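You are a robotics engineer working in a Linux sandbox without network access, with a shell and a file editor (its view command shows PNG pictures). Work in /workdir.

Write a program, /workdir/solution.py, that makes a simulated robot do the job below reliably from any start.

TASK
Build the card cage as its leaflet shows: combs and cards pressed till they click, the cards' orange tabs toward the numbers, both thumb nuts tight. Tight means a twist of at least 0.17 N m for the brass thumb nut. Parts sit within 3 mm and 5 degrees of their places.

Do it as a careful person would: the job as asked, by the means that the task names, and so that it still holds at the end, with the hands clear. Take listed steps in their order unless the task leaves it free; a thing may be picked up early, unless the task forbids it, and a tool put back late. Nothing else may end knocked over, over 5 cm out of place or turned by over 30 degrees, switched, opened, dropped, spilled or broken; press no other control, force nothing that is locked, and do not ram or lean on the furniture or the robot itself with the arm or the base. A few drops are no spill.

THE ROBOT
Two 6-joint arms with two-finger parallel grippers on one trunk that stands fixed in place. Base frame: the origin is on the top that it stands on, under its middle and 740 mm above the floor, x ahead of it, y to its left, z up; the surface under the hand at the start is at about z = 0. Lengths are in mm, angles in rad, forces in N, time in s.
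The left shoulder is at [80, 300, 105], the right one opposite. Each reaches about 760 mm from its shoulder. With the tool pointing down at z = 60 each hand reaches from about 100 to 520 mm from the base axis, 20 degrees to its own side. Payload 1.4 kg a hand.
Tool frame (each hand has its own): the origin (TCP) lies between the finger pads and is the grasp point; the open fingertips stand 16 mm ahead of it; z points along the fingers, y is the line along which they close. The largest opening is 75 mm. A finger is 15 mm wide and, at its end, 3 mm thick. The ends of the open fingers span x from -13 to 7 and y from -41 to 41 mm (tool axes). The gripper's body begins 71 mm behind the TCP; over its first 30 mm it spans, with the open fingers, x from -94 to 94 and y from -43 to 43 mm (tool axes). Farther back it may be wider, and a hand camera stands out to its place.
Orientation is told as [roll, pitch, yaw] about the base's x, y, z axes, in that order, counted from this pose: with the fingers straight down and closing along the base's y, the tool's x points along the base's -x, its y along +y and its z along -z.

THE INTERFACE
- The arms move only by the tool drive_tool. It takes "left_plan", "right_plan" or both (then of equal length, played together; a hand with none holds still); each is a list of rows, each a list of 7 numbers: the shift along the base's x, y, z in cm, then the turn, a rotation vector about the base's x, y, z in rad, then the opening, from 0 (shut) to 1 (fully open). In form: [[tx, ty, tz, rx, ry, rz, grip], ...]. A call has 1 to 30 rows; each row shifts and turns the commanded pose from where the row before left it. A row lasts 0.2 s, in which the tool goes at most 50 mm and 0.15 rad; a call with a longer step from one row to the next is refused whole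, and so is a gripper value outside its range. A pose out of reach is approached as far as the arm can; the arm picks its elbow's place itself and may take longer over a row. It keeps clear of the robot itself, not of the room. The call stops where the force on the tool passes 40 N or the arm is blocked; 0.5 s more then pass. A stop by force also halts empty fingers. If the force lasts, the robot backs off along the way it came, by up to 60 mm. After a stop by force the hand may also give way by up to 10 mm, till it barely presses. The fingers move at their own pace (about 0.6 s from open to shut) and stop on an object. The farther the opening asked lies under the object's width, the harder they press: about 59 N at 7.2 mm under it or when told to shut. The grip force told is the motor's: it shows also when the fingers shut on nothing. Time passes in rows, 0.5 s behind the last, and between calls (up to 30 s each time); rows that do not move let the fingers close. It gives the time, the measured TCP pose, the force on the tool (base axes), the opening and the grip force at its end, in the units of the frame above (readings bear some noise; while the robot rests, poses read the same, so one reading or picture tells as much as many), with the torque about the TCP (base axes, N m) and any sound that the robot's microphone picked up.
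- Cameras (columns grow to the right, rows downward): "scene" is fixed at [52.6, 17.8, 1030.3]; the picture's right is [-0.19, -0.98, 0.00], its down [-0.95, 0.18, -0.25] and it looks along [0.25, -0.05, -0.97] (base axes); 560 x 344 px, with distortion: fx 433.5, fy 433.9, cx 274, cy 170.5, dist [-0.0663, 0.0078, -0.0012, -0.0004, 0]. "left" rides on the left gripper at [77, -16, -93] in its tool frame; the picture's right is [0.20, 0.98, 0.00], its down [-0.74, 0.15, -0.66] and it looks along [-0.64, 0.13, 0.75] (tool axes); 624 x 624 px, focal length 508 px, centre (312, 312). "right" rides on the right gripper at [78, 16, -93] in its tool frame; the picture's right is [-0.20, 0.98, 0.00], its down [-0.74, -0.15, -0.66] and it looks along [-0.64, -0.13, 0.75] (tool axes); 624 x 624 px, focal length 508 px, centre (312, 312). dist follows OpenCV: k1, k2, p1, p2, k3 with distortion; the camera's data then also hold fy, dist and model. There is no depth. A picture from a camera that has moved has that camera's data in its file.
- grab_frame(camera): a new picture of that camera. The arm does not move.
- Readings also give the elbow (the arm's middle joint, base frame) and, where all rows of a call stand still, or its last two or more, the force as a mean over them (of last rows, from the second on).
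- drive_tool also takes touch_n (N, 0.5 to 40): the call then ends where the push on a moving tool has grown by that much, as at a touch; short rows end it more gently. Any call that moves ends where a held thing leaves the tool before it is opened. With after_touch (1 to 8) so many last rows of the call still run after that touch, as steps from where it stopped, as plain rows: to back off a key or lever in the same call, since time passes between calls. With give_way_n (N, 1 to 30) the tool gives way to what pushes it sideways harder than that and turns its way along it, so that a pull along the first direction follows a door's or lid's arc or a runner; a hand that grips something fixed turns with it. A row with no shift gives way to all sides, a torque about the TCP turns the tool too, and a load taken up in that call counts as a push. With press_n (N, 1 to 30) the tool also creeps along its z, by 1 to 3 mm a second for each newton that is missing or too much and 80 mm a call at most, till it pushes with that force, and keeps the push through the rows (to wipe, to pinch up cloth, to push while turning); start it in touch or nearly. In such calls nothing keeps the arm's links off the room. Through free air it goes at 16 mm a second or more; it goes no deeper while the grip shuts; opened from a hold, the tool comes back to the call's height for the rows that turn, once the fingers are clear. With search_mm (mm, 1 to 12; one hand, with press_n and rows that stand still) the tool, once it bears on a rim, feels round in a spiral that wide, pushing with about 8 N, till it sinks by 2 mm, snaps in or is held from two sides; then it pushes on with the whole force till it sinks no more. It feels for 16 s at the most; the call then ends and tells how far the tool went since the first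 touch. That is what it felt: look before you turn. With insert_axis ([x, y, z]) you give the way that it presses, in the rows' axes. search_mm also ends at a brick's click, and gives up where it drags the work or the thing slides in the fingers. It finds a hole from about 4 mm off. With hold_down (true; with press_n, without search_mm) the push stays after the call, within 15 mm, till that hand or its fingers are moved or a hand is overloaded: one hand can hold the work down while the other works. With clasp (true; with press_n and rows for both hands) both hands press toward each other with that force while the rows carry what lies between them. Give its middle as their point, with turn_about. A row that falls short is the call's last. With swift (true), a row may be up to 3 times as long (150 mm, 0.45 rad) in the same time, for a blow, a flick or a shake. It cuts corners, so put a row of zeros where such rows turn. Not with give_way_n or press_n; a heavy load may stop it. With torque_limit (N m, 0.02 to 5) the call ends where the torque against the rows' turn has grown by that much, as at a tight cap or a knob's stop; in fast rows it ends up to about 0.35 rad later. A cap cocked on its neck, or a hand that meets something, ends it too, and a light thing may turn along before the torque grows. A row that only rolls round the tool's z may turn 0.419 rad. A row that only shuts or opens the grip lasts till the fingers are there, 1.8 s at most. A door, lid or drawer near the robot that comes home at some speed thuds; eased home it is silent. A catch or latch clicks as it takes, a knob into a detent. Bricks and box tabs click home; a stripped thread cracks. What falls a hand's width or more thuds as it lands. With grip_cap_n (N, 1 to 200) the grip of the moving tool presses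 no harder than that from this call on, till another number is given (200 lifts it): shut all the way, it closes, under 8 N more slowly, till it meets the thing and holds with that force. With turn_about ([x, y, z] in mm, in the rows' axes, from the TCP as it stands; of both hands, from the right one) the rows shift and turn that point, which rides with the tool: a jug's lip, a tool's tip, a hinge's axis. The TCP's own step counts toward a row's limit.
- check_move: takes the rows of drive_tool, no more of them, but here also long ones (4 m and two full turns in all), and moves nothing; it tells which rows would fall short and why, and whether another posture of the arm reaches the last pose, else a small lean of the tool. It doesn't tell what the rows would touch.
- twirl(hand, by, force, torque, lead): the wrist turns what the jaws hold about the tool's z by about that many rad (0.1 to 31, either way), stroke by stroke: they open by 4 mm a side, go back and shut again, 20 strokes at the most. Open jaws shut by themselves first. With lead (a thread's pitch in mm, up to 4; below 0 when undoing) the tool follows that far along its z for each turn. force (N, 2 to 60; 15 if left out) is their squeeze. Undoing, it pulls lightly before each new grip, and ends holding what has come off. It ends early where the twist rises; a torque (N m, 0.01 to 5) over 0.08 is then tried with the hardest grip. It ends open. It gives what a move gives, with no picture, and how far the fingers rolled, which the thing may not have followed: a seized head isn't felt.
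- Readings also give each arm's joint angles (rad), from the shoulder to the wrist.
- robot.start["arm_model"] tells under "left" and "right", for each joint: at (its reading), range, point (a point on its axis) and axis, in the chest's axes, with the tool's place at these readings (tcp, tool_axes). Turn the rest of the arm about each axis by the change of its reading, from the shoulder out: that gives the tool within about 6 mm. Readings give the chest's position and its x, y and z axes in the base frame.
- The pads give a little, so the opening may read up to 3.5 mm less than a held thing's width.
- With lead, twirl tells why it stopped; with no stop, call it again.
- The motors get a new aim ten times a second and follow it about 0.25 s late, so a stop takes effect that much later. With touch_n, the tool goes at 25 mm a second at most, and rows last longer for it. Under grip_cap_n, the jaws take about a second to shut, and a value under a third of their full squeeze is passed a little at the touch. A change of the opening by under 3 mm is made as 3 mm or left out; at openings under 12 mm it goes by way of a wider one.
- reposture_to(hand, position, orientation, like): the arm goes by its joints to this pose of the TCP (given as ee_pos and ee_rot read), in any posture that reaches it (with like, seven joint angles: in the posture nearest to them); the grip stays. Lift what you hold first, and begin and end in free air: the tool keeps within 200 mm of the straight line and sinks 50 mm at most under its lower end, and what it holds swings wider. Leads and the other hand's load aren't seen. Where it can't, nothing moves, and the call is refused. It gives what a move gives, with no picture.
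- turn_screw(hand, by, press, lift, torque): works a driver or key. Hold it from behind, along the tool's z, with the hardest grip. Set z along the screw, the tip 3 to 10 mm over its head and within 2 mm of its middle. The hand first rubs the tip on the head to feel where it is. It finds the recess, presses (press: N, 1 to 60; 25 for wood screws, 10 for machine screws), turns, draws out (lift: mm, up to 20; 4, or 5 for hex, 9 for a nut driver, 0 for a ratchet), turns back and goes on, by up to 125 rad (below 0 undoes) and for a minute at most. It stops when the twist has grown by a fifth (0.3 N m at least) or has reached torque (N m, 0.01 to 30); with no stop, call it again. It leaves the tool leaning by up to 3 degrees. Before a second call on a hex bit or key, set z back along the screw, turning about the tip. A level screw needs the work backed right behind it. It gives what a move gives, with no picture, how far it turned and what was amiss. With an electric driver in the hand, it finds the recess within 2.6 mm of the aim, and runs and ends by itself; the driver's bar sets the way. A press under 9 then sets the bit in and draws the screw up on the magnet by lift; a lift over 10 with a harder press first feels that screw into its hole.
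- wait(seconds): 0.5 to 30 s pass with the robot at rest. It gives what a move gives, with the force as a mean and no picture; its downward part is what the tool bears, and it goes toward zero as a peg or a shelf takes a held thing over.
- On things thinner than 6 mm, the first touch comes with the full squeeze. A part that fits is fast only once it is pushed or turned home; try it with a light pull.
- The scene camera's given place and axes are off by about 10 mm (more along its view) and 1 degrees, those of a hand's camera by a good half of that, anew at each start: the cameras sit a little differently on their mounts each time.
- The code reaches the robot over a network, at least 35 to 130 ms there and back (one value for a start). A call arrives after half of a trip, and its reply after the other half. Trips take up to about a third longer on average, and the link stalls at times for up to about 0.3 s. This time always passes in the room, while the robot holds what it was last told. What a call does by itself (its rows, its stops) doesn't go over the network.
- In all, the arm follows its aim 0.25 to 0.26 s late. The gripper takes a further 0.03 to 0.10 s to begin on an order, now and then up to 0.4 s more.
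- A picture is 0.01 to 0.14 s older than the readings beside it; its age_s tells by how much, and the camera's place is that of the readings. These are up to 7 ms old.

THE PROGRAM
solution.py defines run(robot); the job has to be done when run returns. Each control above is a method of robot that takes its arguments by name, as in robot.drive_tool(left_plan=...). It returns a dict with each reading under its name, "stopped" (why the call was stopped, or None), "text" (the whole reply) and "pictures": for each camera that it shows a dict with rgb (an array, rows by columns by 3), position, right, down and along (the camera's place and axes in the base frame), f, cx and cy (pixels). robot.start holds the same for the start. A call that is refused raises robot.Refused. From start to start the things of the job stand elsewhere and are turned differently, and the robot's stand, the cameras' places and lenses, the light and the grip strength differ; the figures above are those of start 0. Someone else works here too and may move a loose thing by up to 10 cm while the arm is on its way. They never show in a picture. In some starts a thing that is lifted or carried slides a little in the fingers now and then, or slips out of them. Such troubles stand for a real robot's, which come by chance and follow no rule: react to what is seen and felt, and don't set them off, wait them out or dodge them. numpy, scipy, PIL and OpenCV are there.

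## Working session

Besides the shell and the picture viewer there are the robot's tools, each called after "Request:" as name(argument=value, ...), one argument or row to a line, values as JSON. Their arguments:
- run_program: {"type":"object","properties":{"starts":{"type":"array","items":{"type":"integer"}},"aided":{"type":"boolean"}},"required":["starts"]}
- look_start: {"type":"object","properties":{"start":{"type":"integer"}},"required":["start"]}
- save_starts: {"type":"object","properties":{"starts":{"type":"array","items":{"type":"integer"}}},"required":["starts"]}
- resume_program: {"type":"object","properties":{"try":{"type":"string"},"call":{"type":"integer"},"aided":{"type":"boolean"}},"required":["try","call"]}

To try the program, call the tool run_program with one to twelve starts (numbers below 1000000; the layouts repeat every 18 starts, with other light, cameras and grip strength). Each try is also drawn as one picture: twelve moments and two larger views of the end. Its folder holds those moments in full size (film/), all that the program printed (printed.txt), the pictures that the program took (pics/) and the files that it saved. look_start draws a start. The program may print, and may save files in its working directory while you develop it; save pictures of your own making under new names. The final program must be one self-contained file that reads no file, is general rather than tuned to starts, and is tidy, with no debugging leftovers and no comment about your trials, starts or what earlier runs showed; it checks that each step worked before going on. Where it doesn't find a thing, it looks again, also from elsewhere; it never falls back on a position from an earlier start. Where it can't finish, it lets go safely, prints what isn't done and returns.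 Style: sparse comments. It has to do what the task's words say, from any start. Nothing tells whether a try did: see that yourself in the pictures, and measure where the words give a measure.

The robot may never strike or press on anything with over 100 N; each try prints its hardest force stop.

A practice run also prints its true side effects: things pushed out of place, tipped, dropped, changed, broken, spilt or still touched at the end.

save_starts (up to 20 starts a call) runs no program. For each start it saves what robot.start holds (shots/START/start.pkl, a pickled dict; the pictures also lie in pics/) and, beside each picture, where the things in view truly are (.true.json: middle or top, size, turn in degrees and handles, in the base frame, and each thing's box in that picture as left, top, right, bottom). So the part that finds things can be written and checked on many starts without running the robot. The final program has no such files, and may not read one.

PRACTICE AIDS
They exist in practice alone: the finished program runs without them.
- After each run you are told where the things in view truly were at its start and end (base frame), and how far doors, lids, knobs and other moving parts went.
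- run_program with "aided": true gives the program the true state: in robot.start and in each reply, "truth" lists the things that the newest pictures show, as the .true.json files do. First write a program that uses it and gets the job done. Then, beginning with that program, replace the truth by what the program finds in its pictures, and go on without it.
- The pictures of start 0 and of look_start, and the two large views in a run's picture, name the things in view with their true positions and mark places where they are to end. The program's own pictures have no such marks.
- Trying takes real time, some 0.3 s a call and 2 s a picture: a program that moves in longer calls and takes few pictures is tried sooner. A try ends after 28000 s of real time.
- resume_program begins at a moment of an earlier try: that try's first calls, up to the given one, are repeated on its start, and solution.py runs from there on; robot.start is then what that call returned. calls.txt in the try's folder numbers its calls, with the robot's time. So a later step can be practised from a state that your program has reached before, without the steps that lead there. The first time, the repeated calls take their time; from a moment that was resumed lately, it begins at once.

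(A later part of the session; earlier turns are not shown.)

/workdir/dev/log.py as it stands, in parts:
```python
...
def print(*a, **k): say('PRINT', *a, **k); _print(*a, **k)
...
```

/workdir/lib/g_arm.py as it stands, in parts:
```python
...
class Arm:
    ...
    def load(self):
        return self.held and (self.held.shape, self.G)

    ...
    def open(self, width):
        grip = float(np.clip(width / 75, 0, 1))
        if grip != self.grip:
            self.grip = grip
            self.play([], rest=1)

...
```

```bash
cd /workdir; sed -n 95,335p runs/054_start126/dev.txt | sed 's/stopped in row \([0-9]*\).*asked;[^]]*\]/touch \1/' | grep -v "^    refine" | cut -c1-190
```

```text
CHECKPOINT -1 call 128 time 328.0
real time 525 cpu 100
> fit [128] t=328 real=543 comb [ 274. -112.   18.] 
> take [128] t=328 real=545 comb [ 274. -112.   18.] l 1.0 G[ 0 24 35] z[ 0.  -0.6 -0.8] sp24
> reach_for [128] t=328 real=545 comb [ 274. -112.   18.] l 1.0 G[ 0 24 35] z[ 0.  -0.6 -0.8] sp24
  pic 49 [131] left comb 151/161 [ 0.6 -0.6 -0.5 -0.1 -0.3  0. ] cage 
  pic 50 [133] left comb 154/166 [-0.3 -0.3 -0.2 -0.2  0.2 -0. ] cage 
< reach_for widths [11.2, 74.9] [ 274.  -112.8   17.1]
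      truth guide comb [302.0, -95.0, 18.0] -85.0 0
      truth guide comb [262.0, -112.0, 18.0] -90.0 0
  pic 51 [139] left comb 93/94 [ 0.  -0.7  1.  -0.2  0.1  0.1] cage 
< take widths [11.2, 74.9] [ 273.9 -112.8   53. ]
      truth guide comb [302.0, -95.0, 18.0] -85.0 0
      truth guide comb [261.0, -111.0, 54.0] -90.0 0
> insert [139] t=372 real=568 left 
  pic 52 [143] right comb 185/205 [ 0.5  0.8  0.8  0.3 -0.7 -0.2] cage err [ 0.4 -1.3 29.8  0.4 -0.8 -0.2]
  pic 53 [143] left comb 105/111 [-0.5 -0.3 -0.7 -0.1  0.4  0.2] cage err [ 0.1 -1.4 29.5  0.3 -0.4 -0.1]
  pic 54 [149] right comb 179/206 [-0.   0.6  0.5  0.1 -0.1 -0. ] cage err [-0.8 -0.6 17.2 -0.2  0.3 -0.2]
  pic 55 [149] left comb 105/110 [-0.1 -0.2 -0.3 -0.1  0.   0. ] cage err [-0.8 -0.6 17.1 -0.2  0.3 -0.2]
  pic 56 [155] right comb 185/204 [ 0.1  0.2  0.2  0.1  0.  -0. ] cage err [-0.8  1.8 12.5  0.3  0.2  0. ]
  pic 57 [155] left comb 114/123 [-0.1 -0.2 -0.2 -0.1  0.   0. ] cage err [-0.8  1.7 12.4  0.2  0.2  0. ]
  pic 58 [161] right comb 178/204 [ 0.1  0.4  0.4  0.1 -0.  -0. ] cage err [-0.7  2.3 11.9  0.5  0.2  0. ]
  pic 59 [161] left comb 112/118 [-0.1 -0.2 -0.2 -0.   0.   0. ] cage err [-0.7  2.3 11.8  0.4  0.2  0. ]
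  pic 60 [167] right comb 190/202 [ 0.2  0.3  0.6  0.  -0.1 -0. ] cage err [ 0.2  0.5 15.1  0.2  0.1  0.1]
  pic 61 [167] left comb 122/126 [-0.1 -0.2 -0.3 -0.1 -0.   0. ] cage err [ 0.3  0.4 15.   0.2  0.1  0.1]
> enter [167] t=398 real=606  
   [168] left drive_tool ["touch 8 [-2.7  2.6 -0.6]
  pic 62 [170] right comb 128/164 [ 0.2 -0.5  0.4 -0.1 -0.  -0. ] cage err [ 0.2 -0.7  1.7 -0.1  0.1 -0. ]
  pic 63 [170] left comb 95/124 [-0.  -0.  -0.3 -0.   0.   0. ] cage err [ 0.2 -0.7  1.6 -0.1  0.1 -0. ]
< enter widths [11.2, 74.9] [ 471.8 -109.7   30.8]
      truth guide comb [459.0, -110.0, 31.0] -90.0 0
    push 10 F [-3.1  2.4 12.3] T [-0.17 -0.32  0.09] [-0.7  1.5 -3.4  0.1  0.4  0.1]
    push 3 F [ 2.4 -1.5  4.1] T [-0.06 -0.32  0.14] [-1.5  0.4  0.2 -0.2  0.3 -0.2]
  pic 64 [177] right comb 149/172 [ 0.6 -0.4  0.6 -0.1 -0.  -0.1] cage err [ 0.6 -0.4  0.8 -0.1 -0.  -0.1]
  pic 65 [177] left comb 129/168 [-0.5 -0.2 -0.1 -0.  -0.   0.1] cage err [ 0.2 -0.5  0.9 -0.1 -0.1 -0. ]
< insert widths [24.1, 74.9] [ 471.7 -109.4   30.1]
      truth guide comb [459.0, -110.0, 31.0] -90.0 0
< fit TROUBLE the comb is not home yet
> recover [177] t=409 real=621
PRINT trying again: the comb is not home yet
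> fit [179] t=412 real=623 comb [ 472. -109.   30.] 
> take [179] t=412 real=624 comb [ 472. -109.   30.] l 1.5 G[ 0 24 35] z[ 0.  -0.6 -0.8] sp24
> reach_for [180] t=415 real=625 comb [ 472. -109.   30.] l 1.5 G[ 0 24 35] z[ 0.  -0.6 -0.8] sp24
  pic 66 [183] left comb 135/161 [-0.5 -0.1 -0.1 -0.  -0.2 -0.1] cage err [-0.3 -0.6  0.8 -0.2 -0.3 -0.1]
  pic 67 [189] left comb 127/150 [ 0.2 -0.3  0.  -0.1  0.1  0. ] cage err [-0.2 -0.8  0.7 -0.2 -0.2 -0.1]
< reach_for widths [11.2, 74.9] [ 471.3 -109.8   29.9]
      truth guide comb [459.0, -110.0, 31.0] -90.0 0
  pic 68 [199] left comb 104/106 [ 0.2  0.2 -0.7  0.3 -0.2 -0. ] cage err [-0.1 -1.  40.  -0.3 -0.1 -0.1]
< take widths [11.2, 74.9] [ 471.4 -109.9   69.2]
      truth guide comb [459.0, -110.0, 70.0] -90.0 0
> insert [199] t=434 real=637 left 
  pic 69 [203] right comb 109/201 [-4.3  1.   0.3 -0.4  2.8 -2.2] cage err [-4.7  2.8 20.9  0.3  3.  -2. ]
  pic 70 [203] left comb 97/114 [ 4.2  0.2 -1.4  1.5 -3.1  2.4] cage err [-0.8  3.2 19.1  1.8 -0.   0.3]
  pic 71 [209] right comb 155/206 [ 0.3 -0.5  1.8 -0.8 -0.1 -0.1] cage err [-0.7 -1.8 16.  -0.8 -0.1 -0.1]
  pic 72 [209] left comb 99/109 [-0.  -0.1 -0.1 -0.1 -0.  -0.1] cage err [-0.7 -1.9 15.9 -0.9 -0.1 -0.2]
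  pic 73 [214] right comb 194/208 [ 0.2  0.1  0.5 -0.1 -0.  -0. ] cage err [ 0.7  0.6 14.5  0.  -0.1  0.1]
  pic 74 [214] left comb 105/112 [-0.  -0.1 -0.2 -0.1  0.  -0. ] cage err [ 0.7  0.6 14.4  0.  -0.1  0.1]
> enter [214] t=448 real=663  
  pic 75 [217] right comb 139/168 [ 0.2  0.4  0.5 -0.  -0.1  0. ] cage err [ 0.2  0.   1.4 -0.2 -0.1  0. ]
  pic 76 [217] left comb 87/123 [-0.  -0.2 -0.2 -0.  -0.   0. ] cage err [ 0.3 -0.   1.3 -0.3 -0.2  0.1]
< enter widths [11.2, 74.9] [ 471.7 -108.9   30.4]
      truth guide comb [459.0, -110.0, 31.0] -90.0 0
    push 10 F [-3.7  2.6  8.4] T [ 0.15  0.06 -0.03] [ 1.8  2.2 -1.3  0.1 -0.3  0.2]
    push 3 F [ 1.8 -1.2  5.6] T [ 0.07 -0.15  0.03] [ 0.3  1.3 -0.1 -0.  -0.2  0.1]
  pic 77 [224] right comb 152/182 [0.4 0.2 0.9 0.  0.  0. ] cage err [0.4 0.2 0.8 0.  0.  0. ]
  pic 78 [224] left comb 98/143 [-0.5  0.   0.1 -0.1 -0.2  0.1] cage err [ 0.   0.2  1.  -0.  -0.2  0.1]
< insert widths [24.1, 74.9] [ 471.4 -108.8   30.2]
      truth guide comb [459.0, -110.0, 31.0] -90.0 0
< fit TROUBLE the comb is not home yet
> recover [224] t=459 real=674
PRINT trying again: the comb is not home yet
> fit [226] t=462 real=676 comb [ 471. -109.   30.] 
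> take [226] t=462 real=677 comb [ 471. -109.   30.] l 1.5 G[ 0 24 35] z[ 0.  -0.6 -0.8] sp24
> reach_for [227] t=465 real=678 comb [ 471. -109.   30.] l 1.5 G[ 0 24 35] z[ 0.  -0.6 -0.8] sp24
  pic 79 [230] left comb 129/159 [-0.4 -0.1  0.   0.  -0.2 -0.1] cage err [-0.4  0.1  1.  -0.  -0.3  0. ]
  pic 80 [235] left comb 116/157 [ 0.  -0.4 -0.1 -0.1  0.  -0. ] cage err [-0.3 -0.3  0.9 -0.2 -0.3  0. ]
< reach_for widths [11.2, 74.9] [ 471.1 -109.2   30.1]
      truth guide comb [459.0, -110.0, 31.0] -90.0 0
  pic 81 [242] left comb 100/106 [ 0.2 -0.9  0.7  0.1 -0.1  0.1] cage err [ 0.3 -1.5 40.5 -0.4 -0.3 -0.1]
< take widths [11.2, 74.9] [ 471.7 -110.3   69.7]
      truth guide comb [459.0, -110.0, 71.0] -90.0 0
> insert [242] t=480 real=689 left 
  pic 82 [246] right comb 107/197 [-4.6  0.6  0.7 -0.5  3.1 -2.4] cage err [-6.5  2.2 22.5  0.1  3.6 -2.3]
  pic 83 [246] left comb 98/111 [ 4.5  0.1 -1.8  1.5 -3.1  2.5] cage err [-2.3  2.6 20.4  1.5  0.5  0.1]
  pic 84 [252] right comb 165/207 [ 0.2  0.1  1.7 -0.6 -0.2 -0. ] cage err [-1.1 -1.1 17.2 -0.7 -0.1 -0.2]
  pic 85 [252] left comb 106/113 [-0.  -0.2 -0.  -0.1 -0.  -0.1] cage err [-1.1 -1.2 17.2 -0.8 -0.1 -0.2]
  pic 86 [256] right comb 186/207 [ 0.2 -0.1  0.3 -0.1 -0.  -0. ] cage err [ 0.1 -0.3 14.5 -0.   0.3  0.1]
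  pic 87 [256] left comb 106/114 [-0.  -0.2 -0.2 -0.1  0.  -0. ] cage err [ 0.1 -0.4 14.5 -0.1  0.3  0. ]
> enter [256] t=494 real=715  
   [257] left drive_tool ["touch 7 [-0.5 -0.1  2.5]
  pic 88 [259] right comb 140/167 [ 0.2  0.2  0.7 -0.1 -0.1  0. ] cage err [ 0.2 -0.3  1.8 -0.2  0.   0. ]
  pic 89 [259] left comb 66/117 [-0.  -0.1 -0.3 -0.  -0.   0. ] cage err [ 0.3 -0.3  1.6 -0.3 -0.   0.1]
< enter widths [11.2, 74.9] [ 471.7 -109.2   30.8]
      truth guide comb [459.0, -110.0, 31.0] -90.0 0
    push 10 F [-3.9  3.3  7.6] T [-0.25 -0.35  0.18] [ 0.7  1.5 -1.4  0.4  0.2  0.1]
    push 3 F [0.9 0.1 5.7] T [-0.28 -0.25  0.08] [ 0.1  1.1 -0.2  0.3 -0.1  0. ]
  pic 90 [266] right comb 153/183 [ 0.4  0.1  1.1  0.  -0.1  0.1] cage err [ 0.4  0.1  1.1  0.  -0.1  0.1]
  pic 91 [266] left comb 96/146 [-0.5  0.  -0.  -0.1 -0.2  0. ] cage err [ 0.   0.1  1.2 -0.1 -0.2  0.1]
< insert widths [24.1, 74.9] [ 471.4 -108.9   30.4]
      truth guide comb [459.0, -110.0, 31.0] -90.0 0
< fit TROUBLE the comb is not home yet
> recover [266] t=508 real=736
PRINT trying again: the comb is not home yet
> fit [268] t=511 real=738 comb [ 471. -109.   30.] 
> take [268] t=511 real=739 comb [ 471. -109.   30.] l 1.4 G[ 0 24 35] z[ 0.  -0.6 -0.8] sp24
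> reach_for [269] t=514 real=740 comb [ 471. -109.   30.] l 1.4 G[ 0 24 35] z[ 0.  -0.6 -0.8] sp24
  pic 92 [272] left comb 131/159 [-0.5 -0.2 -0.1  0.  -0.2 -0.1] cage err [-0.4 -0.1  1.1 -0.  -0.4 -0.1]
  pic 93 [274] left comb 115/158 [-0.  -0.2 -0.1 -0.1  0.   0. ] cage err [-0.4 -0.4  1.  -0.2 -0.4 -0. ]
< reach_for widths [11.2, 74.9] [ 471.  -109.3   30.2]
      truth guide comb [459.0, -110.0, 31.0] -90.0 0
  pic 94 [279] left comb 104/106 [-0.2 -1.4 -0.2 -0.3  0.3 -0.1] cage err [-0.1 -1.1 41.4 -0.2 -0.3  0. ]
< take widths [11.2, 74.9] [ 471.3 -110.    70.6]
      truth guide comb [459.0, -110.0, 72.0] -90.0 0
> insert [279] t=525 real=749 left 
  pic 95 [283] right comb 111/192 [-6.8 -2.3  2.8 -3.1  4.5 -6. ] cage err [-8.9 -1.3 23.9 -2.5  5.  -6. ]
  pic 96 [283] left comb None cage err [-8.9 -1.3 23.9 -2.5  5.  -6. ]
< insert TROUBLE the comb has slid in the fingers
< insert widths [11.2, 74.9] [ 464.2 -109.6   53. ]
      truth guide comb [457.0, -109.0, 51.0] -90.0 1
< fit TROUBLE the comb has slid in the fingers
> recover [283] t=528 real=760
PRINT trying again: the comb has slid in the fingers
> fit [284] t=534 real=763 comb [ 466. -111.   76.] 
> examine [284] t=534 real=763 comb [ 466. -111.   76.]
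  HUNT comb views 97 100 patch 141.0 -48.0 407.0 218.0 -> 0.87 [277.  90. 215.] tilt 2 truth {} cpu 13
  pic 101 [294] left comb 104/122 [-1.4  0.4 -0.7 -0.3  0.3  0.2] cage 
> insert [294] t=550 real=825 left 
  pic 102 [299] right comb 115/213 [-1.3  2.5 -7.6  1.9  1.  -0.2] cage err [ 0.8  3.7 17.6  2.3  1.3  0.8]
  pic 103 [299] left comb 72/122 [ 2.9  0.2 -1.   0.6 -3.3  0.5] cage err [ 3.6  4.  16.6  2.9 -2.   1.4]
  pic 104 [305] right comb 110/212 [ 0.2  0.5 -0.3  1.5  0.1 -0.2] cage err [ 0.5 -1.5 17.6  1.1 -0.  -0.4]
  pic 105 [305] left comb 76/112 [ 0.  -0.   0.2  0.1 -0.   0.3] cage err [ 0.5 -1.6 17.7  1.2 -0.  -0.2]
  pic 106 [311] right comb None cage err [ 0.7 -1.1 18.4 -0.3 -0.1  0.1]
  pic 107 [311] left comb 74/115 [ 0.  -0.1  0.2 -0.1 -0.   0.1] cage err [ 0.8 -1.3 18.5 -0.4 -0.1  0.2]
  pic 108 [317] right comb 168/202 [-0.7  0.2  1.2  0.1  0.6  0. ] cage err [ 0.2 -1.5 23.9 -3.5  2.3 -0.7]
  pic 109 [317] left comb 104/106 [-1.  -0.6  0.  -0.2 -0.3 -0.1] cage err [-0.5 -1.8 24.2 -3.7  2.  -0.8]
  pic 110 [323] right comb 178/206 [ 0.1  0.4  0.6  0.  -0.  -0.1] cage err [ 2.2  0.8 15.4  0.3 -0.3  0.1]
  pic 111 [323] left comb 107/111 [-0.1 -0.2 -0.3 -0.1 -0.   0.1] cage err [ 2.2  0.8 15.3  0.3 -0.4  0.1]
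  pic 112 [329] right comb 163/207 [ 0.1  0.4  0.5  0.  -0.  -0. ] cage err [ 1.1 -0.9 17.5 -0.1 -0.2  0.1]
  pic 113 [329] left comb 111/113 [-0.1 -0.2 -0.3 -0.1 -0.   0. ] cage err [ 1.1 -0.9 17.4 -0.1 -0.2  0.1]
  pic 114 [335] right comb 186/208 [ 0.1  0.   0.2  0.   0.  -0.1] cage err [-1.5  0.5 11.1  0.2  0.2 -0.1]
  pic 115 [335] left comb 109/114 [-0.1 -0.1 -0.3 -0.1 -0.   0. ] cage err [-1.4  0.5 11.   0.1  0.2 -0. ]
  pic 116 [341] right comb 178/206 [ 0.1  0.   0.1  0.1  0.  -0. ] cage err [-1.5  1.1 11.5  0.3  0.2  0. ]
  pic 117 [341] left comb 108/113 [-0.1 -0.1 -0.2 -0.1  0.   0. ] cage err [-1.5  1.1 11.4  0.3  0.2  0.1]
< insert TROUBLE the comb does not line up
< insert widths [11.2, 74.9] [ 470.1 -108.    40.6]
      truth guide comb [458.0, -109.0, 41.0] -90.0 1
< fit TROUBLE the comb does not line up
> recover [341] t=618 real=921
PRINT trying again: the comb does not line up
> fit [342] t=621 real=923 comb [ 471. -110.   64.] 
> examine [342] t=621 real=923 comb [ 471. -110.   64.]
```

```bash
cd /workdir; cat dev/pv.py | head -40; cat dev/log.py; python3 dev/pv.py 054_start126 3 520 69 70 71 82 95 96
```

```text
"pv.py RUN cols size idx[:zoom].. : logged pictures with the outline of the part in work (green found / magenta not)"
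exec(open('/workdir/dev/sv.py').read())
def scene(e):
    cage=CAGE
    for x in (PIN_X,-PIN_X)[:e.get('combs',0)]: cage=cage.joined(COMB,T(p=[x,0,0]))
    return [(cage if n=='CAGE' else shape_of(n),M,w) for n,M,w in e['things']]
def shot(e,zoom=0,all_=False):
    v=view_of(e); S=scene(e); sc=3 if zoom else 2
    im=cv2.resize(np.clip(v.rgb[:,:,::-1]*135,0,255).astype(np.uint8),None,fx=sc,fy=sc,interpolation=cv2.INTER_CUBIC); c=None
    for k,(s,M,w) in enumerate(S):
        if w or all_ and len(s.P):
            f=Fit(s,M,spread(.01,1e-4),[v],[(a,b) for j,(a,b,_) in enumerate(S) if j!=k],(3,))
            if w: c=v.project(at(M,s.middle)); print(f.found,f.count,end='; ')
            if id(v) in f.trace:
                V,N,r,ww,P=f.trace[id(v)]
                for u,x in zip(V,ww): cv2.circle(im,tuple(np.rint((u+.5)*sc-.5).astype(int)),2,(0,255,0) if x>.5 else (255,0,255),-1)
    if zoom and c is not None: im=cv2.getRectSubPix(im,(zoom*sc,zoom*sc),tuple(np.clip(c,zoom/2,624-zoom/2)*sc))
    return np.ascontiguousarray(im[::-1,::-1])
if sys.argv[0].endswith('pv.py'):
    L=log(sys.argv[1]); A=[a.rstrip('a').split(':')+[0] for a in sys.argv[4:]]
    tile([shot(L[int(a[0])],int(a[1]),s.endswith('a')) for a,s in zip(A,sys.argv[4:])],int(sys.argv[2]),int(sys.argv[3]),labels=sys.argv[4:])


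DEBUG = False
import os, pickle, time, traceback, glob, sys
LOG = []
T0 = time.time()
_call, _look = Arm.call, Arm.look
_print, _out = print, open('dev.txt', 'w')
def say(*a, **k): _print(*a, **k, file=_out, flush=True)
def print(*a, **k): say('PRINT', *a, **k); _print(*a, **k)
def call(self, control, **kw):
    r = _call(self, control, **kw)
    c = self.cell
    c.truth = r.get('truth') or getattr(c, 'truth', None)
    c.n = getattr(c, 'n', 0) + 1
    c.t = r['time']
    extra = [l for l in r['text'].split('\n') if l and 'joints allow' not in l and not l.startswith(('left_', 'right_', 'time', 'chest', 'stops so far'))]
    if extra or r['stopped']: say('   [%d] %s %s' % (c.n, self.side, control), [e[:150] for e in extra] or r['stopped'], self.force)
    return r
def look(self):
    got = {}
    robot = self.cell.robot
    class R:
        def __getattr__(s, k): return getattr(robot, k)
        def grab_frame(s, **kw):
            got['r'] = robot.grab_frame(**kw); return got['r']
    self.cell.robot = R()
    snap_log()
    before = self.reading
    try: v = _look(self)
    finally: self.cell.robot = robot
    if os.environ.get('X') or DEBUG: say('    look gap', self.side, dd(self.reading, before), [k for k in got['r'] if k not in ('pictures', 'truth')][:30] if len(LOG) < 1 else '')
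    c = self.cell
    c.n = getattr(c, 'n', 0) + 1
    c.truth = got['r'].get('truth') or getattr(c, 'truth', None)
    if got['r'].get('heard'): say('   heard in look', got['r']['heard'])
    pic = dict(v.picture); pic['rgb'] = None
    LOG.append(dict(side=self.side, pic=pic, view=v, cell=c, n=c.n, q=self.q.copy(), width=self.width, truth=got['r'].get('truth'), held=self.held and self.held.name))
    v.index = len(LOG) - 1
    return v
def name_of(shape):
    for k, s in list(CARD.items()) + list(globals().items()):
        if s is shape and k not in ('shape', 's'): return k
    return 'CAGE'
def snap_log():
    if LOG and 'view' in LOG[-1]:
        e = LOG[-1]; v, c = e.pop('view'), e.pop('cell')
        e.update(C=v.C, white=np.array(v.white), covers=[(name_of(s), M) for s, M in v.covers], things=[(name_of(t.shape), t.M.copy(), t is c.part) for t in c.things], combs=(len(c.cage.shape.bulk) - len(CAGE.bulk)) if c.cage else 0)
_play = Arm.play
def play(self, *a, **k):
    snap_log(); return _play(self, *a, **k)
Arm.call, Arm.look, Arm.play = call, look, play
def save_log():
    snap_log(); pickle.dump(LOG, open('log.pkl', 'wb')); say('real time %.0f cpu %.0f' % (time.time() - T0, time.process_time()))
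np.set_printoptions(precision=2, suppress=True, linewidth=200)
def dd(A, B): return gap(A, B) * [1, 1, 1, 57.3, 57.3, 57.3]
WORD = {'red card': 'power', 'black card': 'processor', 'green card': 'memory', 'blue card': 'video', 'yellow card': 'sound', 'white card': 'port', 'nut': 'brass'}
def tru(cell, *words):
    for t in getattr(cell, 'truth', None) or []:
        if any(WORD.get(w, w) in t['name'] for w in words) and (not cell.part or norm(cell.part.centre - t['centre']) < 150): say('      truth', t['name'], t['centre'], t['yaw'], t['tilt'])
_sight = Cell.sight
def sight(self, view, thing, *a, **k):
    M = thing.M; fit = _sight(self, view, thing, *a, **k)
    if thing is not self.cage or not self.part:
        g = getattr(self, 'goal', None); near = g is not None and thing is self.part and norm(g[:2, 3] - thing.M[:2, 3]) < 25
        say('  pic %d [%d] %s %s' % (view.index, self.n, view.arm.side, thing.name), fit and '%d/%d %s' % (fit.found, fit.count, dd(fit.M, M).round(1)),
            'cage' if getattr(view, 'anchor', None) is not None else '', 'err %s' % dd(thing.M, g).round(1) if near else '')
    return fit
Cell.sight = sight
_refine = refine
def refine(shape, M, *a, **k):
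    share, N = _refine(shape, M, *a, **k); say('    refine', name_of(shape), at(N, shape.middle).round(), 'tilt %.0f share %.2f' % (np.degrees(np.arccos(N[2, 2])), share)); return share, N
_hunt = hunt
def hunt(cell, part, views, low, high, *a):
    t = time.process_time(); q, M0 = _hunt(cell, part, views, low, high, *a); M = T() if M0 is None else M0
    tr = {tuple(x['centre']): x['tilt'] for e in LOG[-len(views):] for x in e['truth'] or [] if WORD.get(part.name, part.name) in x['name'] and not any(norm(o.centre - x['centre']) < 22 for o in cell.things if o.name == part.name)}
    say('  HUNT', part.name, 'views', views[0].index, views[-1].index, 'patch', *low.round(), *high.round(), '-> %.2f' % q, at(M, part.shape.middle).round(), 'tilt %.0f' % np.degrees(np.arccos(M[2, 2])), 'truth', tr, 'cpu %.0f' % (time.process_time() - t))
    return q, M0
_wtd = way_to_drag
def way_to_drag(cell, part):
    t = time.process_time(); w = _wtd(cell, part); say('  DRAG', part.name, part.centre.round(), w and (w[0].side, at(w[1][0], FINGERTIP).round(), w[1][0][:3, 2].round(1), [gap(M, w[1][0])[:2].round().astype(int).tolist() for M in w[1][::-4][::-1]]), 'cpu %.0f' % (time.process_time() - t)); return w
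_push = Arm.push
def push(self, force, point):
    r = _push(self, force, point); g = getattr(self.cell, 'goal', None)
    say('    push', force, 'F', self.force, 'T', self.torque, self.held and g is not None and dd(self.held.M, g).round(1)); return r
Arm.push = push
def desc(h): return '%s %.1f G%s z%s sp%d%s' % (h.arm.side[0], h.cost, h.G[:3, 3].round().astype(int), h.G[:3, 2].round(1), h.spare, ' skew %.2f' % h.askew[2, 1] if h.askew[2, 1] else '')
def traced(name):
    f = globals()[name]
    def g(cell, *a, **k):
        say('>', name, '[%d] t=%.0f real=%.0f' % (getattr(cell, 'n', 0), getattr(cell, 't', 0), time.time() - T0), *[desc(x) if isinstance(x, Hold) else '%s %s' % (x.name, x.M is not None and x.centre.round()) if isinstance(x, Thing) else x.side if isinstance(x, Arm) else '' for x in a])
        if name in ('fit', 'tighten'): cell.goal = a[1]
        try: r = f(cell, *a, **k)
        except Trouble as e: say('<', name, 'TROUBLE', e); raise
        finally:
            if name in ('take', 'insert', 'hand_over', 'enter', 'set_down', 'tighten', 'reach_for') and cell.part:
                say('<', name, 'widths', [x.width for x in cell.arms], cell.part.centre.round(1)); tru(cell, cell.part.name)
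        return r
    globals()[name] = g
for _n in ('fit', 'take', 'hand_over', 'set_down', 'insert', 'enter', 'seek', 'recover', 'tighten', 'reach_for', 'lose', 'drag', 'examine'): traced(_n)
_stroke = stroke
def stroke(arm, nut, holds, hard):
    r = _stroke(arm, nut, holds, hard)
    if hard or r: say('  stroke', hard, r, dd(arm.tool, nut.M @ holds[0].G), [t['yaw'] for t in arm.cell.truth or [] if 'brass' in t['name']])
    return r
def named():
    d = {k: v for k, v in globals().items() if isinstance(v, (Shape, Kind, type))}; d.update({'CARD ' + k: v for k, v in CARD.items()}); return d
def checkpoint(cell, parts, k):
    ids = {id(v): n for n, v in named().items()}; ids[id(cell.robot)] = 'robot'
    class P(pickle.Pickler):
        def persistent_id(s, o): return ids.get(id(o))
    P(open('ck_%s.pkl' % k, 'wb')).dump((cell, parts)); say('CHECKPOINT', k, 'call', cell.n, 'time', cell.t); save_log()
def restore(robot, path):
    d = named(); d['robot'] = robot; run_, name = path.split('/')
    class U(pickle.Unpickler):
        def persistent_load(s, n): return d[n]
    return U(open(glob.glob('/workdir/runs/%s*/ck_%s.pkl' % (run_, name))[0], 'rb')).load()
RESUME = None; Shape.sheen = 0.
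_run, _Cell, _explore, _do_step = run, Cell, explore, do_step
def explore(cell):
    parts = _explore(cell); checkpoint(cell, parts, -1); return parts
def do_step(cell, parts, k):
    if k < sum(p.done for p in parts): return
    _do_step(cell, parts, k); checkpoint(cell, parts, k)
def run(robot):
    global explore
    if RESUME:
        c, parts = restore(robot, RESUME)
        def init(cell, robot):
            cell.__dict__.update(c.__dict__)
            for arm in cell.arms: arm.cell = cell
            for thing in cell.things + parts:
                for k, v in vars(Thing('', NUT)).items(): vars(thing).setdefault(k, v)
        Cell.__init__ = init
        def explore(cell): return parts
    try: _run(robot)
    except Exception: say(traceback.format_exc()); _print(traceback.format_exc()[-600:])
    finally: save_log()
58 209; 90 115; 69 209; 101 207; 136 209; 6 121; 
```

View /workdir/tmp/a.png

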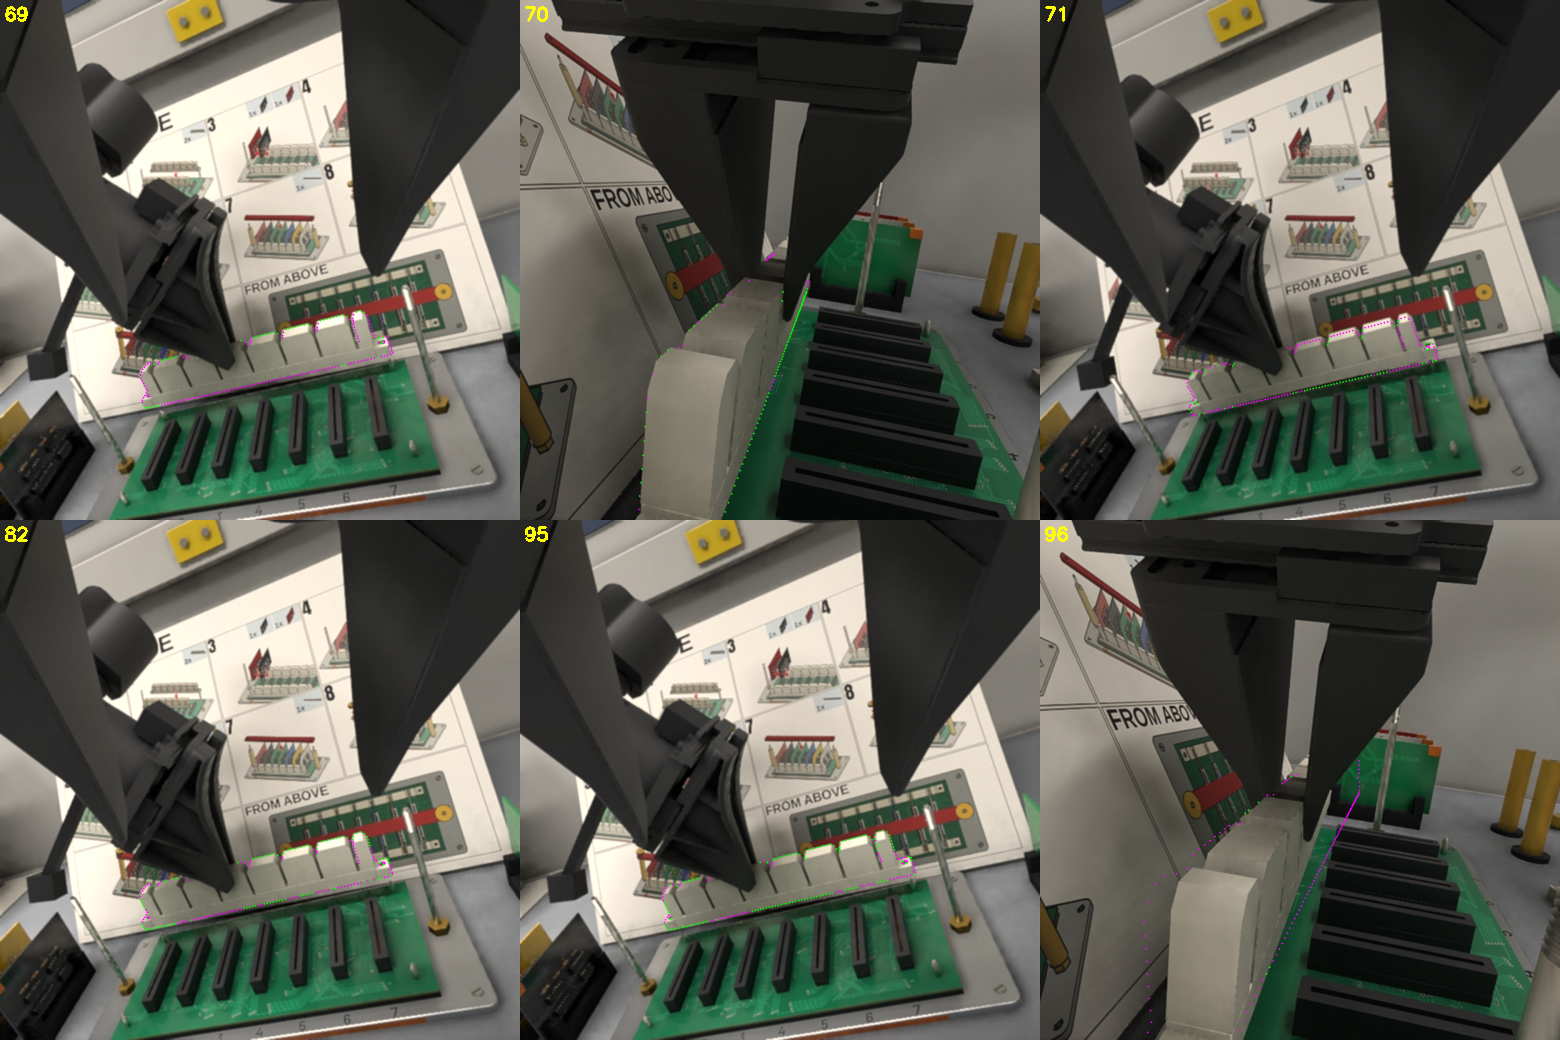

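```bash
cd /workdir; sed -n 895,1125p runs/054_start128/dev.txt | sed 's/stopped in row \([0-9]*\).*asked;[^]]*\]/touch \1/' | grep -v "^    refine" | cut -c1-220 | head -150; ls runs/054_start128 runs/054_start128/film
```

```text
    push 3 F [ 2.9  1.  -1.3] T [ 0.04 -0.1   0.02] [-0.4 -0.3 -1.8  0.1  0.1  0.1]
    push 3 F [-0.7 -0.4  2. ] T [ 0.01 -0.05  0.  ] [-0.  -0.1 -2.1 -0.   0.3  0.1]
  pic 244 [765] left yellow card 61/72 [ 0.7  0.9 -1.3 -0.3  0.2  0.1] cage err [ 0.6  0.9 -1.2 -0.3  0.2  0.1]
  pic 245 [765] right yellow card 47/58 [ 0.1 -0.9 -0.9  0.3  0.  -0. ] cage err [ 0.7  0.2 -2.1 -0.   0.2  0.1]
< insert widths [74.7, 13.8] [ 423.3 -123.4   47. ]
      truth sound card [418.0, -117.0, 49.0] -90.0 0
CHECKPOINT 7 call 765 time 1328.4
real time 1786 cpu 332
> set_down [765] t=1328 real=1788 nut [ 425. -396.    5.] 
> take [765] t=1328 real=1788 nut [ 425. -396.    5.] r 2.8 G[ 0  9 19] z[-0.  -0.5 -0.8] sp24 skew 0.01
> reach_for [766] t=1336 real=1792 nut [ 425. -396.    5.] r 2.8 G[ 0  9 19] z[-0.  -0.5 -0.8] sp24 skew 0.01
  pic 246 [769] right nut None  
> lose [769] t=1342 real=1797 nut [ 425. -396.    5.]
< lose TROUBLE the nut is not where it was
< reach_for TROUBLE the nut is not where it was
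< take TROUBLE the nut is not where it was
< set_down TROUBLE the nut is not where it was
> recover [769] t=1342 real=1797
PRINT trying again: the nut is not where it was
> fit [769] t=1342 real=1797 white card [ 417. -303.   37.] 
> take [769] t=1342 real=1797 white card [ 417. -303.   37.] r 0.3 G[-7  0 62] z[ 0.3  0.  -0.9] sp24
> reach_for [769] t=1342 real=1797 white card [ 417. -303.   37.] r 0.3 G[-7  0 62] z[ 0.3  0.  -0.9] sp24
  pic 247 [772] right white card 123/124 [ 0.4  0.3  0.2  0.2  0.6 -0.1]  
  pic 248 [774] right white card 123/127 [-0.4 -0.1 -0.4 -0.   0.  -0. ]  
< reach_for widths [74.7, 0.7] [ 417.5 -302.9   36.7]
      truth port card [418.0, -296.0, 37.0] -90.0 1
  pic 249 [780] right white card 112/136 [1.8 0.1 0.3 0.2 0.3 0.3]  
< take widths [74.7, 0.6] [ 420.  -303.    75.6]
      truth port card [419.0, -296.0, 77.0] -90.0 1
> insert [780] t=1357 real=1811 right 
   [781] right drive_tool ['heard: thud'] [ 1.7  0.8 -0.2]
DROPPED white card row 8 of 11 [ 425. -150.  157.]
< insert TROUBLE dropped
< insert widths [74.7, 0.0] [ 424.9 -150.2  157.1]
      truth port card [422.0, -144.0, 53.0] -90.0 9
< fit TROUBLE dropped
> recover [783] t=1362 real=1815
> lose [783] t=1362 real=1815 white card [ 425. -150.  157.]
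< lose TROUBLE the white card is not where it was
PRINT trying again: dropped
> fit [783] t=1362 real=1815 white card [ 425. -150.  157.] 
> seek [783] t=1362 real=1815 white card [ 425. -150.  157.]
  pic 250 [787] right cage 300/363 [-0.3 -0.  -0.6 -0.   0.   0. ]  
  pic 251 [789] right cage 199/283 [-0.2 -0.4  0.2  0.   0.  -0.1]  
  pic 252 [791] right cage None  
  pic 253 [793] right cage 284/333 [-0.5  1.   0.1  0.1  0.   0.1]  
  HUNT white card views 250 253 patch 301.0 -274.0 549.0 -26.0 -> 0.50 [454. -14. 104.] tilt 97 truth {(422.0, -144.0, 53.0): 9} cpu 8
  pic 254 [795] right cage None  
  pic 255 [797] right cage 51/87 [-0.1  0.6 -0.6  0.   0.   0. ]  
  pic 256 [799] right cage 59/88 [ 0.8 -0.5 -0.2  0.  -0.1 -0.1]  
  HUNT white card views 250 256 patch 360.0 -108.0 548.0 80.0 -> 0.53 [458. -24.  36.] tilt 4 truth {(422.0, -144.0, 53.0): 9} cpu 8
  pic 257 [801] right cage 85/95 [-0.4 -1.8 -0.9 -0.1  0.1 -0.1]  
  pic 258 [803] right cage 223/249 [-0.4 -0.8 -1.1 -0.1  0.1  0. ]  
  pic 259 [805] right cage 41/62 [ 1.2 -1.9 -1.5 -0.2 -0.1 -0. ]  
  pic 260 [807] right cage None  
  pic 261 [809] right cage 64/87 [-0.6 -1.2 -1.4 -0.1  0.1 -0. ]  
  pic 262 [811] right cage None  
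  pic 263 [813] right cage None  
  pic 264 [815] right cage 90/108 [-1.6 -0.9 -2.2 -0.1  0.1  0.1]  
  pic 265 [817] right cage 130/156 [-0.5  1.2  0.2  0.  -0.   0.1]  
  pic 266 [819] right cage 192/356 [ 1.4 -2.3  1.1 -0.2 -0.  -0. ]  
  pic 267 [822] left cage 132/147 [-2.5  0.9 -2.2  0.1  0.2 -0.1]  
  pic 268 [824] left cage 200/233 [-1.2  0.1 -0.8 -0.   0.1 -0.3]  
  pic 269 [826] left cage 58/59 [-0.2 -0.1 -0.   0.   0.  -0. ]  
  HUNT white card views 250 269 patch 221.0 -354.0 629.0 54.0 -> 0.73 [ 426. -151.   53.] tilt 9 truth {(422.0, -144.0, 53.0): 9} cpu 15
  pic 270 [829] right cage 185/288 [-0.8 -0.1 -0.4 -0.   0.   0.2]  
  pic 271 [831] right cage 120/207 [ 0.  -0.9 -0.7 -0.1  0.1 -0.1]  
  pic 272 [833] right cage None  
  HUNT white card views 250 272 patch 332.0 -245.0 520.0 -57.0 -> 0.62 [467. -61.  28.] tilt 179 truth {(422.0, -144.0, 53.0): 9} cpu 13
> drag [833] t=1490 real=2011 white card [467. -61.  32.]
  DRAG white card [467. -61.  32.] None cpu 2
> set_down [833] t=1490 real=2015 white card [467. -61.  32.] 
< set_down TROUBLE no hand gets at the white card
< fit TROUBLE no hand gets at the white card
> recover [833] t=1490 real=2029
PRINT trying again: no hand gets at the white card
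> fit [833] t=1490 real=2029 white card [467. -61.  32.] 
> drag [833] t=1490 real=2037 white card [467. -61.  32.]
  DRAG white card [467. -61.  32.] None cpu 2
> set_down [833] t=1490 real=2041 white card [467. -61.  32.] 
< set_down TROUBLE no hand gets at the white card
< fit TROUBLE no hand gets at the white card
> recover [833] t=1490 real=2058
PRINT trying again: no hand gets at the white card
> fit [833] t=1490 real=2058 white card [467. -61.  32.] 
> drag [833] t=1490 real=2061 white card [467. -61.  32.]
  DRAG white card [467. -61.  32.] None cpu 1
> set_down [833] t=1490 real=2063 white card [467. -61.  32.] 
< set_down TROUBLE no hand gets at the white card
< fit TROUBLE no hand gets at the white card
> recover [833] t=1490 real=2072
PRINT trying again: no hand gets at the white card
> fit [833] t=1490 real=2072 white card [467. -61.  32.] 
> drag [833] t=1490 real=2075 white card [467. -61.  32.]
  DRAG white card [467. -61.  32.] ('right', array([468., -59.,  67.]), array([ 0.5, -0.2, -0.9]), [[24, -16], [40, -48], [40, -80], [40, -112], [40, -144], [40, -176], [8, -208]]) cpu 1
  pic 273 [836] right white card 43/60 [ 9.2  2.9  1.5 -0.7 -0.4  1.8]  
    push 0 F [-2.   0.9  0. ] T [-0.01 -0.03 -0.02] None
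    push 0 F [-1.  -0.3  0.7] T [ 0.   -0.03  0.02] None
    push 0 F [ 0.6  1.  -0.2] T [-0.03 -0.02  0.  ] None
> seek [856] t=1557 real=2118 white card [ 517. -194.   33.]
  pic 274 [860] right cage 52/91 [-0.7  0.7  0.3  0.   0.   0.1]  
  pic 275 [862] right cage 121/191 [ 0.5 -1.1 -0.2 -0.1  0.   0. ]  
  pic 276 [864] right cage 190/273 [-0.6  1.2  0.5  0.1  0.1  0. ]  
  pic 277 [866] right cage None  
  HUNT white card views 274 277 patch 392.0 -318.0 641.0 -70.0 -> 0.50 [462. -60.  33.] tilt 33 truth {(422.0, -144.0, 53.0): 9} cpu 9
  pic 278 [868] right cage 277/418 [ 0.2  0.6  0.5  0.1 -0.1  0.2]  
  pic 279 [870] right cage 170/262 [ 1.1 -1.   0.1 -0.   0.  -0.1]  
  pic 280 [872] right cage None  
  HUNT white card views 274 280 patch 368.0 -154.0 556.0 34.0 -> 0.35 [390. -35.  38.] tilt 180 truth {(422.0, -144.0, 53.0): 9} cpu 9
  pic 281 [874] right cage 87/130 [-0.1 -1.1 -0.9 -0.1  0.  -0. ]  
  pic 282 [876] right cage 67/84 [-2.1 -1.5 -1.4 -0.2  0.1  0. ]  
  pic 283 [878] right cage 293/401 [-0.4  2.  -0.2  0.1  0.   0. ]  
  pic 284 [880] right cage 68/119 [ 0.7 -1.6 -1.1 -0.1  0.  -0.1]  
  pic 285 [882] right cage 160/239 [-0.9  1.   0.1 -0.   0.1  0.3]  
  pic 286 [884] right cage 146/272 [-1.  -0.4  0.5 -0.3  0.1  0.1]  
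  pic 287 [886] right cage None  
  pic 288 [888] right cage None  
  pic 289 [890] right cage None  
  HUNT white card views 274 289 patch 312.0 -398.0 664.0 10.0 -> 0.71 [ 405. -124.    7.] tilt 91 truth {(422.0, -144.0, 53.0): 9} cpu 11
  pic 290 [892] right cage 195/284 [ 0.8 -0.2  0.4  0.   0.1 -0.2]  
  pic 291 [894] right cage 196/279 [-0.1  1.2  0.2  0.  -0.   0.1]  
  pic 292 [896] right cage 224/283 [ 0.4 -1.   0.1  0.   0.  -0.1]  
  HUNT white card views 274 292 patch 311.0 -218.0 499.0 -30.0 -> 0.68 [ 452. -125.    6.] tilt 90 truth {(422.0, -144.0, 53.0): 9} cpu 12
> drag [896] t=1666 real=2301 white card [ 452. -125.    6.]
  DRAG white card [ 452. -125.    6.] None cpu 1
> set_down [896] t=1666 real=2302 white card [ 452. -125.    6.] 
< set_down TROUBLE no hand gets at the white card
< fit TROUBLE no hand gets at the white card
> recover [896] t=1666 real=2308
PRINT trying again: no hand gets at the white card
> fit [896] t=1666 real=2308 white card [ 452. -125.    6.] 
> drag [896] t=1666 real=2310 white card [ 452. -125.    6.]
  DRAG white card [ 452. -125.    6.] None cpu 1
> set_down [896] t=1666 real=2311 white card [ 452. -125.    6.] 
< set_down TROUBLE no hand gets at the white card
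< fit TROUBLE no hand gets at the white card
> recover [896] t=1666 real=2315
PRINT trying again: no hand gets at the white card
> fit [896] t=1666 real=2315 white card [ 452. -125.    6.] 
> drag [896] t=1666 real=2318 white card [ 452. -125.    6.]
  DRAG white card [ 452. -125.    6.] None cpu 1
> set_down [896] t=1666 real=2318 white card [ 452. -125.    6.] 
< set_down TROUBLE no hand gets at the white card
< fit TROUBLE no hand gets at the white card
> recover [896] t=1666 real=2323
PRINT trying again: no hand gets at the white card
> fit [896] t=1666 real=2323 white card [ 452. -125.    6.] 
> drag [896] t=1666 real=2325 white card [ 452. -125.    6.]
  DRAG white card [ 452. -125.    6.] None cpu 1
> set_down [896] t=1666 real=2326 white card [ 452. -125.    6.] 
runs/054_start128:
calls.txt
ck_-1.pkl
ck_0.pkl
ck_1.pkl
ck_2.pkl
ck_3.pkl
ck_4.pkl
ck_5.pkl
ck_6.pkl
ck_7.pkl
dev.txt
film
film.png
log.pkl
pics
printed.txt
solution.py

runs/054_start128/film:
00_0s.png
01_48s.png
02_89s.png
03_162s.png
04_266s.png
05_398s.png
06_614s.png
07_800s.png
08_985s.png
09_1214s.png
10_1421s.png
11_1699s.png
```

```bash
cd /workdir; cat dev/h1.py; cat dev/sv.py; python3 dev/pv.py 054_start128 3 520 246 250 251 253 270 271; grep -h "truth brass\|brass" runs/054_start128/dev.txt | head; python3 - <<'E'
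import json
for t in json.load(open('/workdir/shots/2/pics/000_scene.true.json')) if True else []:
    print(t if isinstance(t,str) else (t.get('name'),t.get('centre')))
E
```

```text
"h1.py RUN name first last x y [reach]: offline hunt"
import sys
A=sys.argv[1:]; sys.argv=['x']
exec(open('/workdir/dev/pv.py').read())
class Fake:
    def __init__(s,S): s.S=S
    def scenery(s,*a): return s.S
def episode(L,name,a,b):
    part=next(Thing(n,s,kind=k) for n,s,k,_ in STEPS if n==name)
    return Fake([(s,M) for s,M,w in scene(L[a])]),part,[view_of(e) for e in L[a:b+1]]
_r=refine
def refine(shape,M,*a):
    sh,N=_r(shape,M,*a); print('   ',at(M,shape.middle).round(),'->',at(N,shape.middle).round(),'tilt %.0f share %.2f'%(np.degrees(np.arccos(N[2,2])),sh)); return sh,N
_p=Plan.poses
def poses(s,*a):
    t=time.time(); r=_p(s,*a); print('poses %.1fs'%(time.time()-t),[int(x[0]) for x in r]); return r
Plan.poses=poses
if A:
    L=log(A[0]); c,part,views=episode(L,A[1],int(A[2]),int(A[3])); m=np.array([float(A[4]),float(A[5])]); r=float(A[6]) if len(A)>6 else 170
    t=time.time(); q,M=hunt(c,part,views,m-r,m+r); print("=> %.2f"%q,at(M,part.shape.middle).round(),"tilt %.0f"%np.degrees(np.arccos(M[2,2])),"%.1fs"%(time.time()-t))
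    ims=[]
    for e in L[int(A[2]):int(A[3])+1]:
        v=view_of(e)
        if v.within(v.project(at(M,part.shape.middle))):
            e=dict(e); e['things']=[(n,N,False) for n,N,w in e['things']]+[([k for k,s in list(CARD.items())+[('COMB',COMB),('BAR',BAR),('NUT',NUT),('PILLAR',PILLAR)] if s is part.shape][0],M,True)]; ims.append(shot(e,360))
    if ims: tile(ims[-8:],4,390)
"survey data loader"
exec(open('/workdir/dev/dv.py').read())
import json
COL = {'power': 'red', 'processor': 'black', 'memory': 'green', 'video': 'blue', 'sound': 'yellow', 'port': 'white'}
def shape_of(name): return CARD.get(name) or globals().get(name)
def view_of(e, white=None):
    p=dict(e['pic']); p['rgb']=cv2.imdecode(p['rgb'],1) if p['rgb'] is not None else cv2.imread(e['file'])[:,:,::-1]
    v=View(p,e['C'],e['white'] if white is None else white,[(shape_of(n),M) for n,M in e['covers']]); v.side=e['side']; v.q=e['q']; return v
def log(run):
    f=glob.glob(f'/workdir/runs/{run}*/log.pkl')[0]; L=pickle.load(open(f,'rb')); files=[p for p in sorted(glob.glob(os.path.dirname(f)+'/pics/*.png'),key=lambda p:int(os.path.basename(p).split('_')[0])) if '/000_' not in p]
    files=[p for p in files if 'scene' not in p]
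    if not any('/000_' in p for p in glob.glob(os.path.dirname(f)+'/pics/*.png')) or len(files)==len(L)+1: files=files[-len(L):]
    for e,p in zip(L,files): e['file']=p
    return L
SURVEYS=[os.path.basename(os.path.dirname(f)) for f in sorted(glob.glob('/workdir/runs/02[34]*/cal.pkl'))]
def true_things(L):
    d={}
    for e in L:
        for t in e['truth'] or []: d[(t['name'],*np.round(np.array(t['centre'])/4))]=t
    cage=[M for n,M,_ in L[-1]['things'] if n=='CAGE'][0]; out=[Thing('cage',CAGE,cage),Thing('trunk',TRUNK,T())]
    for t in d.values():
        pass
    REL = {'processor card': (0, 189), 'sound card': (0, 234), 'video card': (-130, 199), 'port card': (0, -236), 'power card': (0, -281)}
    K=[np.array(t['centre'][:2])-REL[t['name']] for t in d.values() if t['name'] in REL][0]; D=cage@inv(T(p=[*K,BOARD]))
    for t in d.values():
        w=t['name'].split(); R=Rz(np.radians(t['yaw']+90)); M=T(R,[*t['centre'][:2],t['foot_top_z'][0]])
        if w[-1]=='card': out+=[Thing(COL[w[0]],CARD[COL[w[0]]],M,'card'),Thing('holder',HOLDER,M)]
        if w[-1]=='pillar': out+=[Thing('pillar',PILLAR,M,'pillar'),Thing('peg',PEG,M)]
        if w[-1]=='comb':
            if t['tilt']>45: R=R@Ry(PI/2); M=T(R,t['centre']-R@COMB.middle)
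            out.append(Thing('comb',COMB,M,'comb'))
        if w[-1]=='bar': out.append(Thing('bar',BAR,T(R,t['centre']-R@BAR.middle),'bar'))
        if w[0]=='brass': out.append(Thing('nut',NUT,M,'nut'))
        if w[0]=='leaflet' and abs(t['centre'][1]-cage[1,3])<200: out.append(Thing('leaflet',LEAFLET,M))
        if out[-1].kind or w[-1] in('card','pillar','leaflet'): out[-1].t=t
    for t in out[2:]: t.M=D@t.M
    return out
def survey(run):
    L=log(run); white={s:table_white([view_of(e,np.ones(3)) for e in L if e['side']==s][:3]) for s in SIGN}
    views=[view_of(e,white[e['side']]) for e in L[6:]]
    things=true_things(L)
    if os.path.exists('/workdir/tmp/poses.pkl'):
        for t,(n,M) in zip(things,pickle.load(open('/workdir/tmp/poses.pkl','rb')).get(run,[])): t.M=M
    return L,views,things
def overlay(v,things=(),scale=1,gain=120):
    im=np.clip(v.rgb[:,:,::-1]*gain,0,255).astype(np.uint8); im=cv2.resize(im,None,fx=scale,fy=scale,interpolation=cv2.INTER_CUBIC)
    for k,(s,M) in enumerate(things):
        if len(s.P):
            i=outline(v,s,M,things[:k]+things[k+1:])[0]
            for u in v.project(at(M,s.P[i])): cv2.circle(im,tuple(np.rint((u+.5)*scale-.5).astype(int)),scale//2,(255,0,255),-1)
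    return np.ascontiguousarray(im[::-1,::-1])
time_s
things
```

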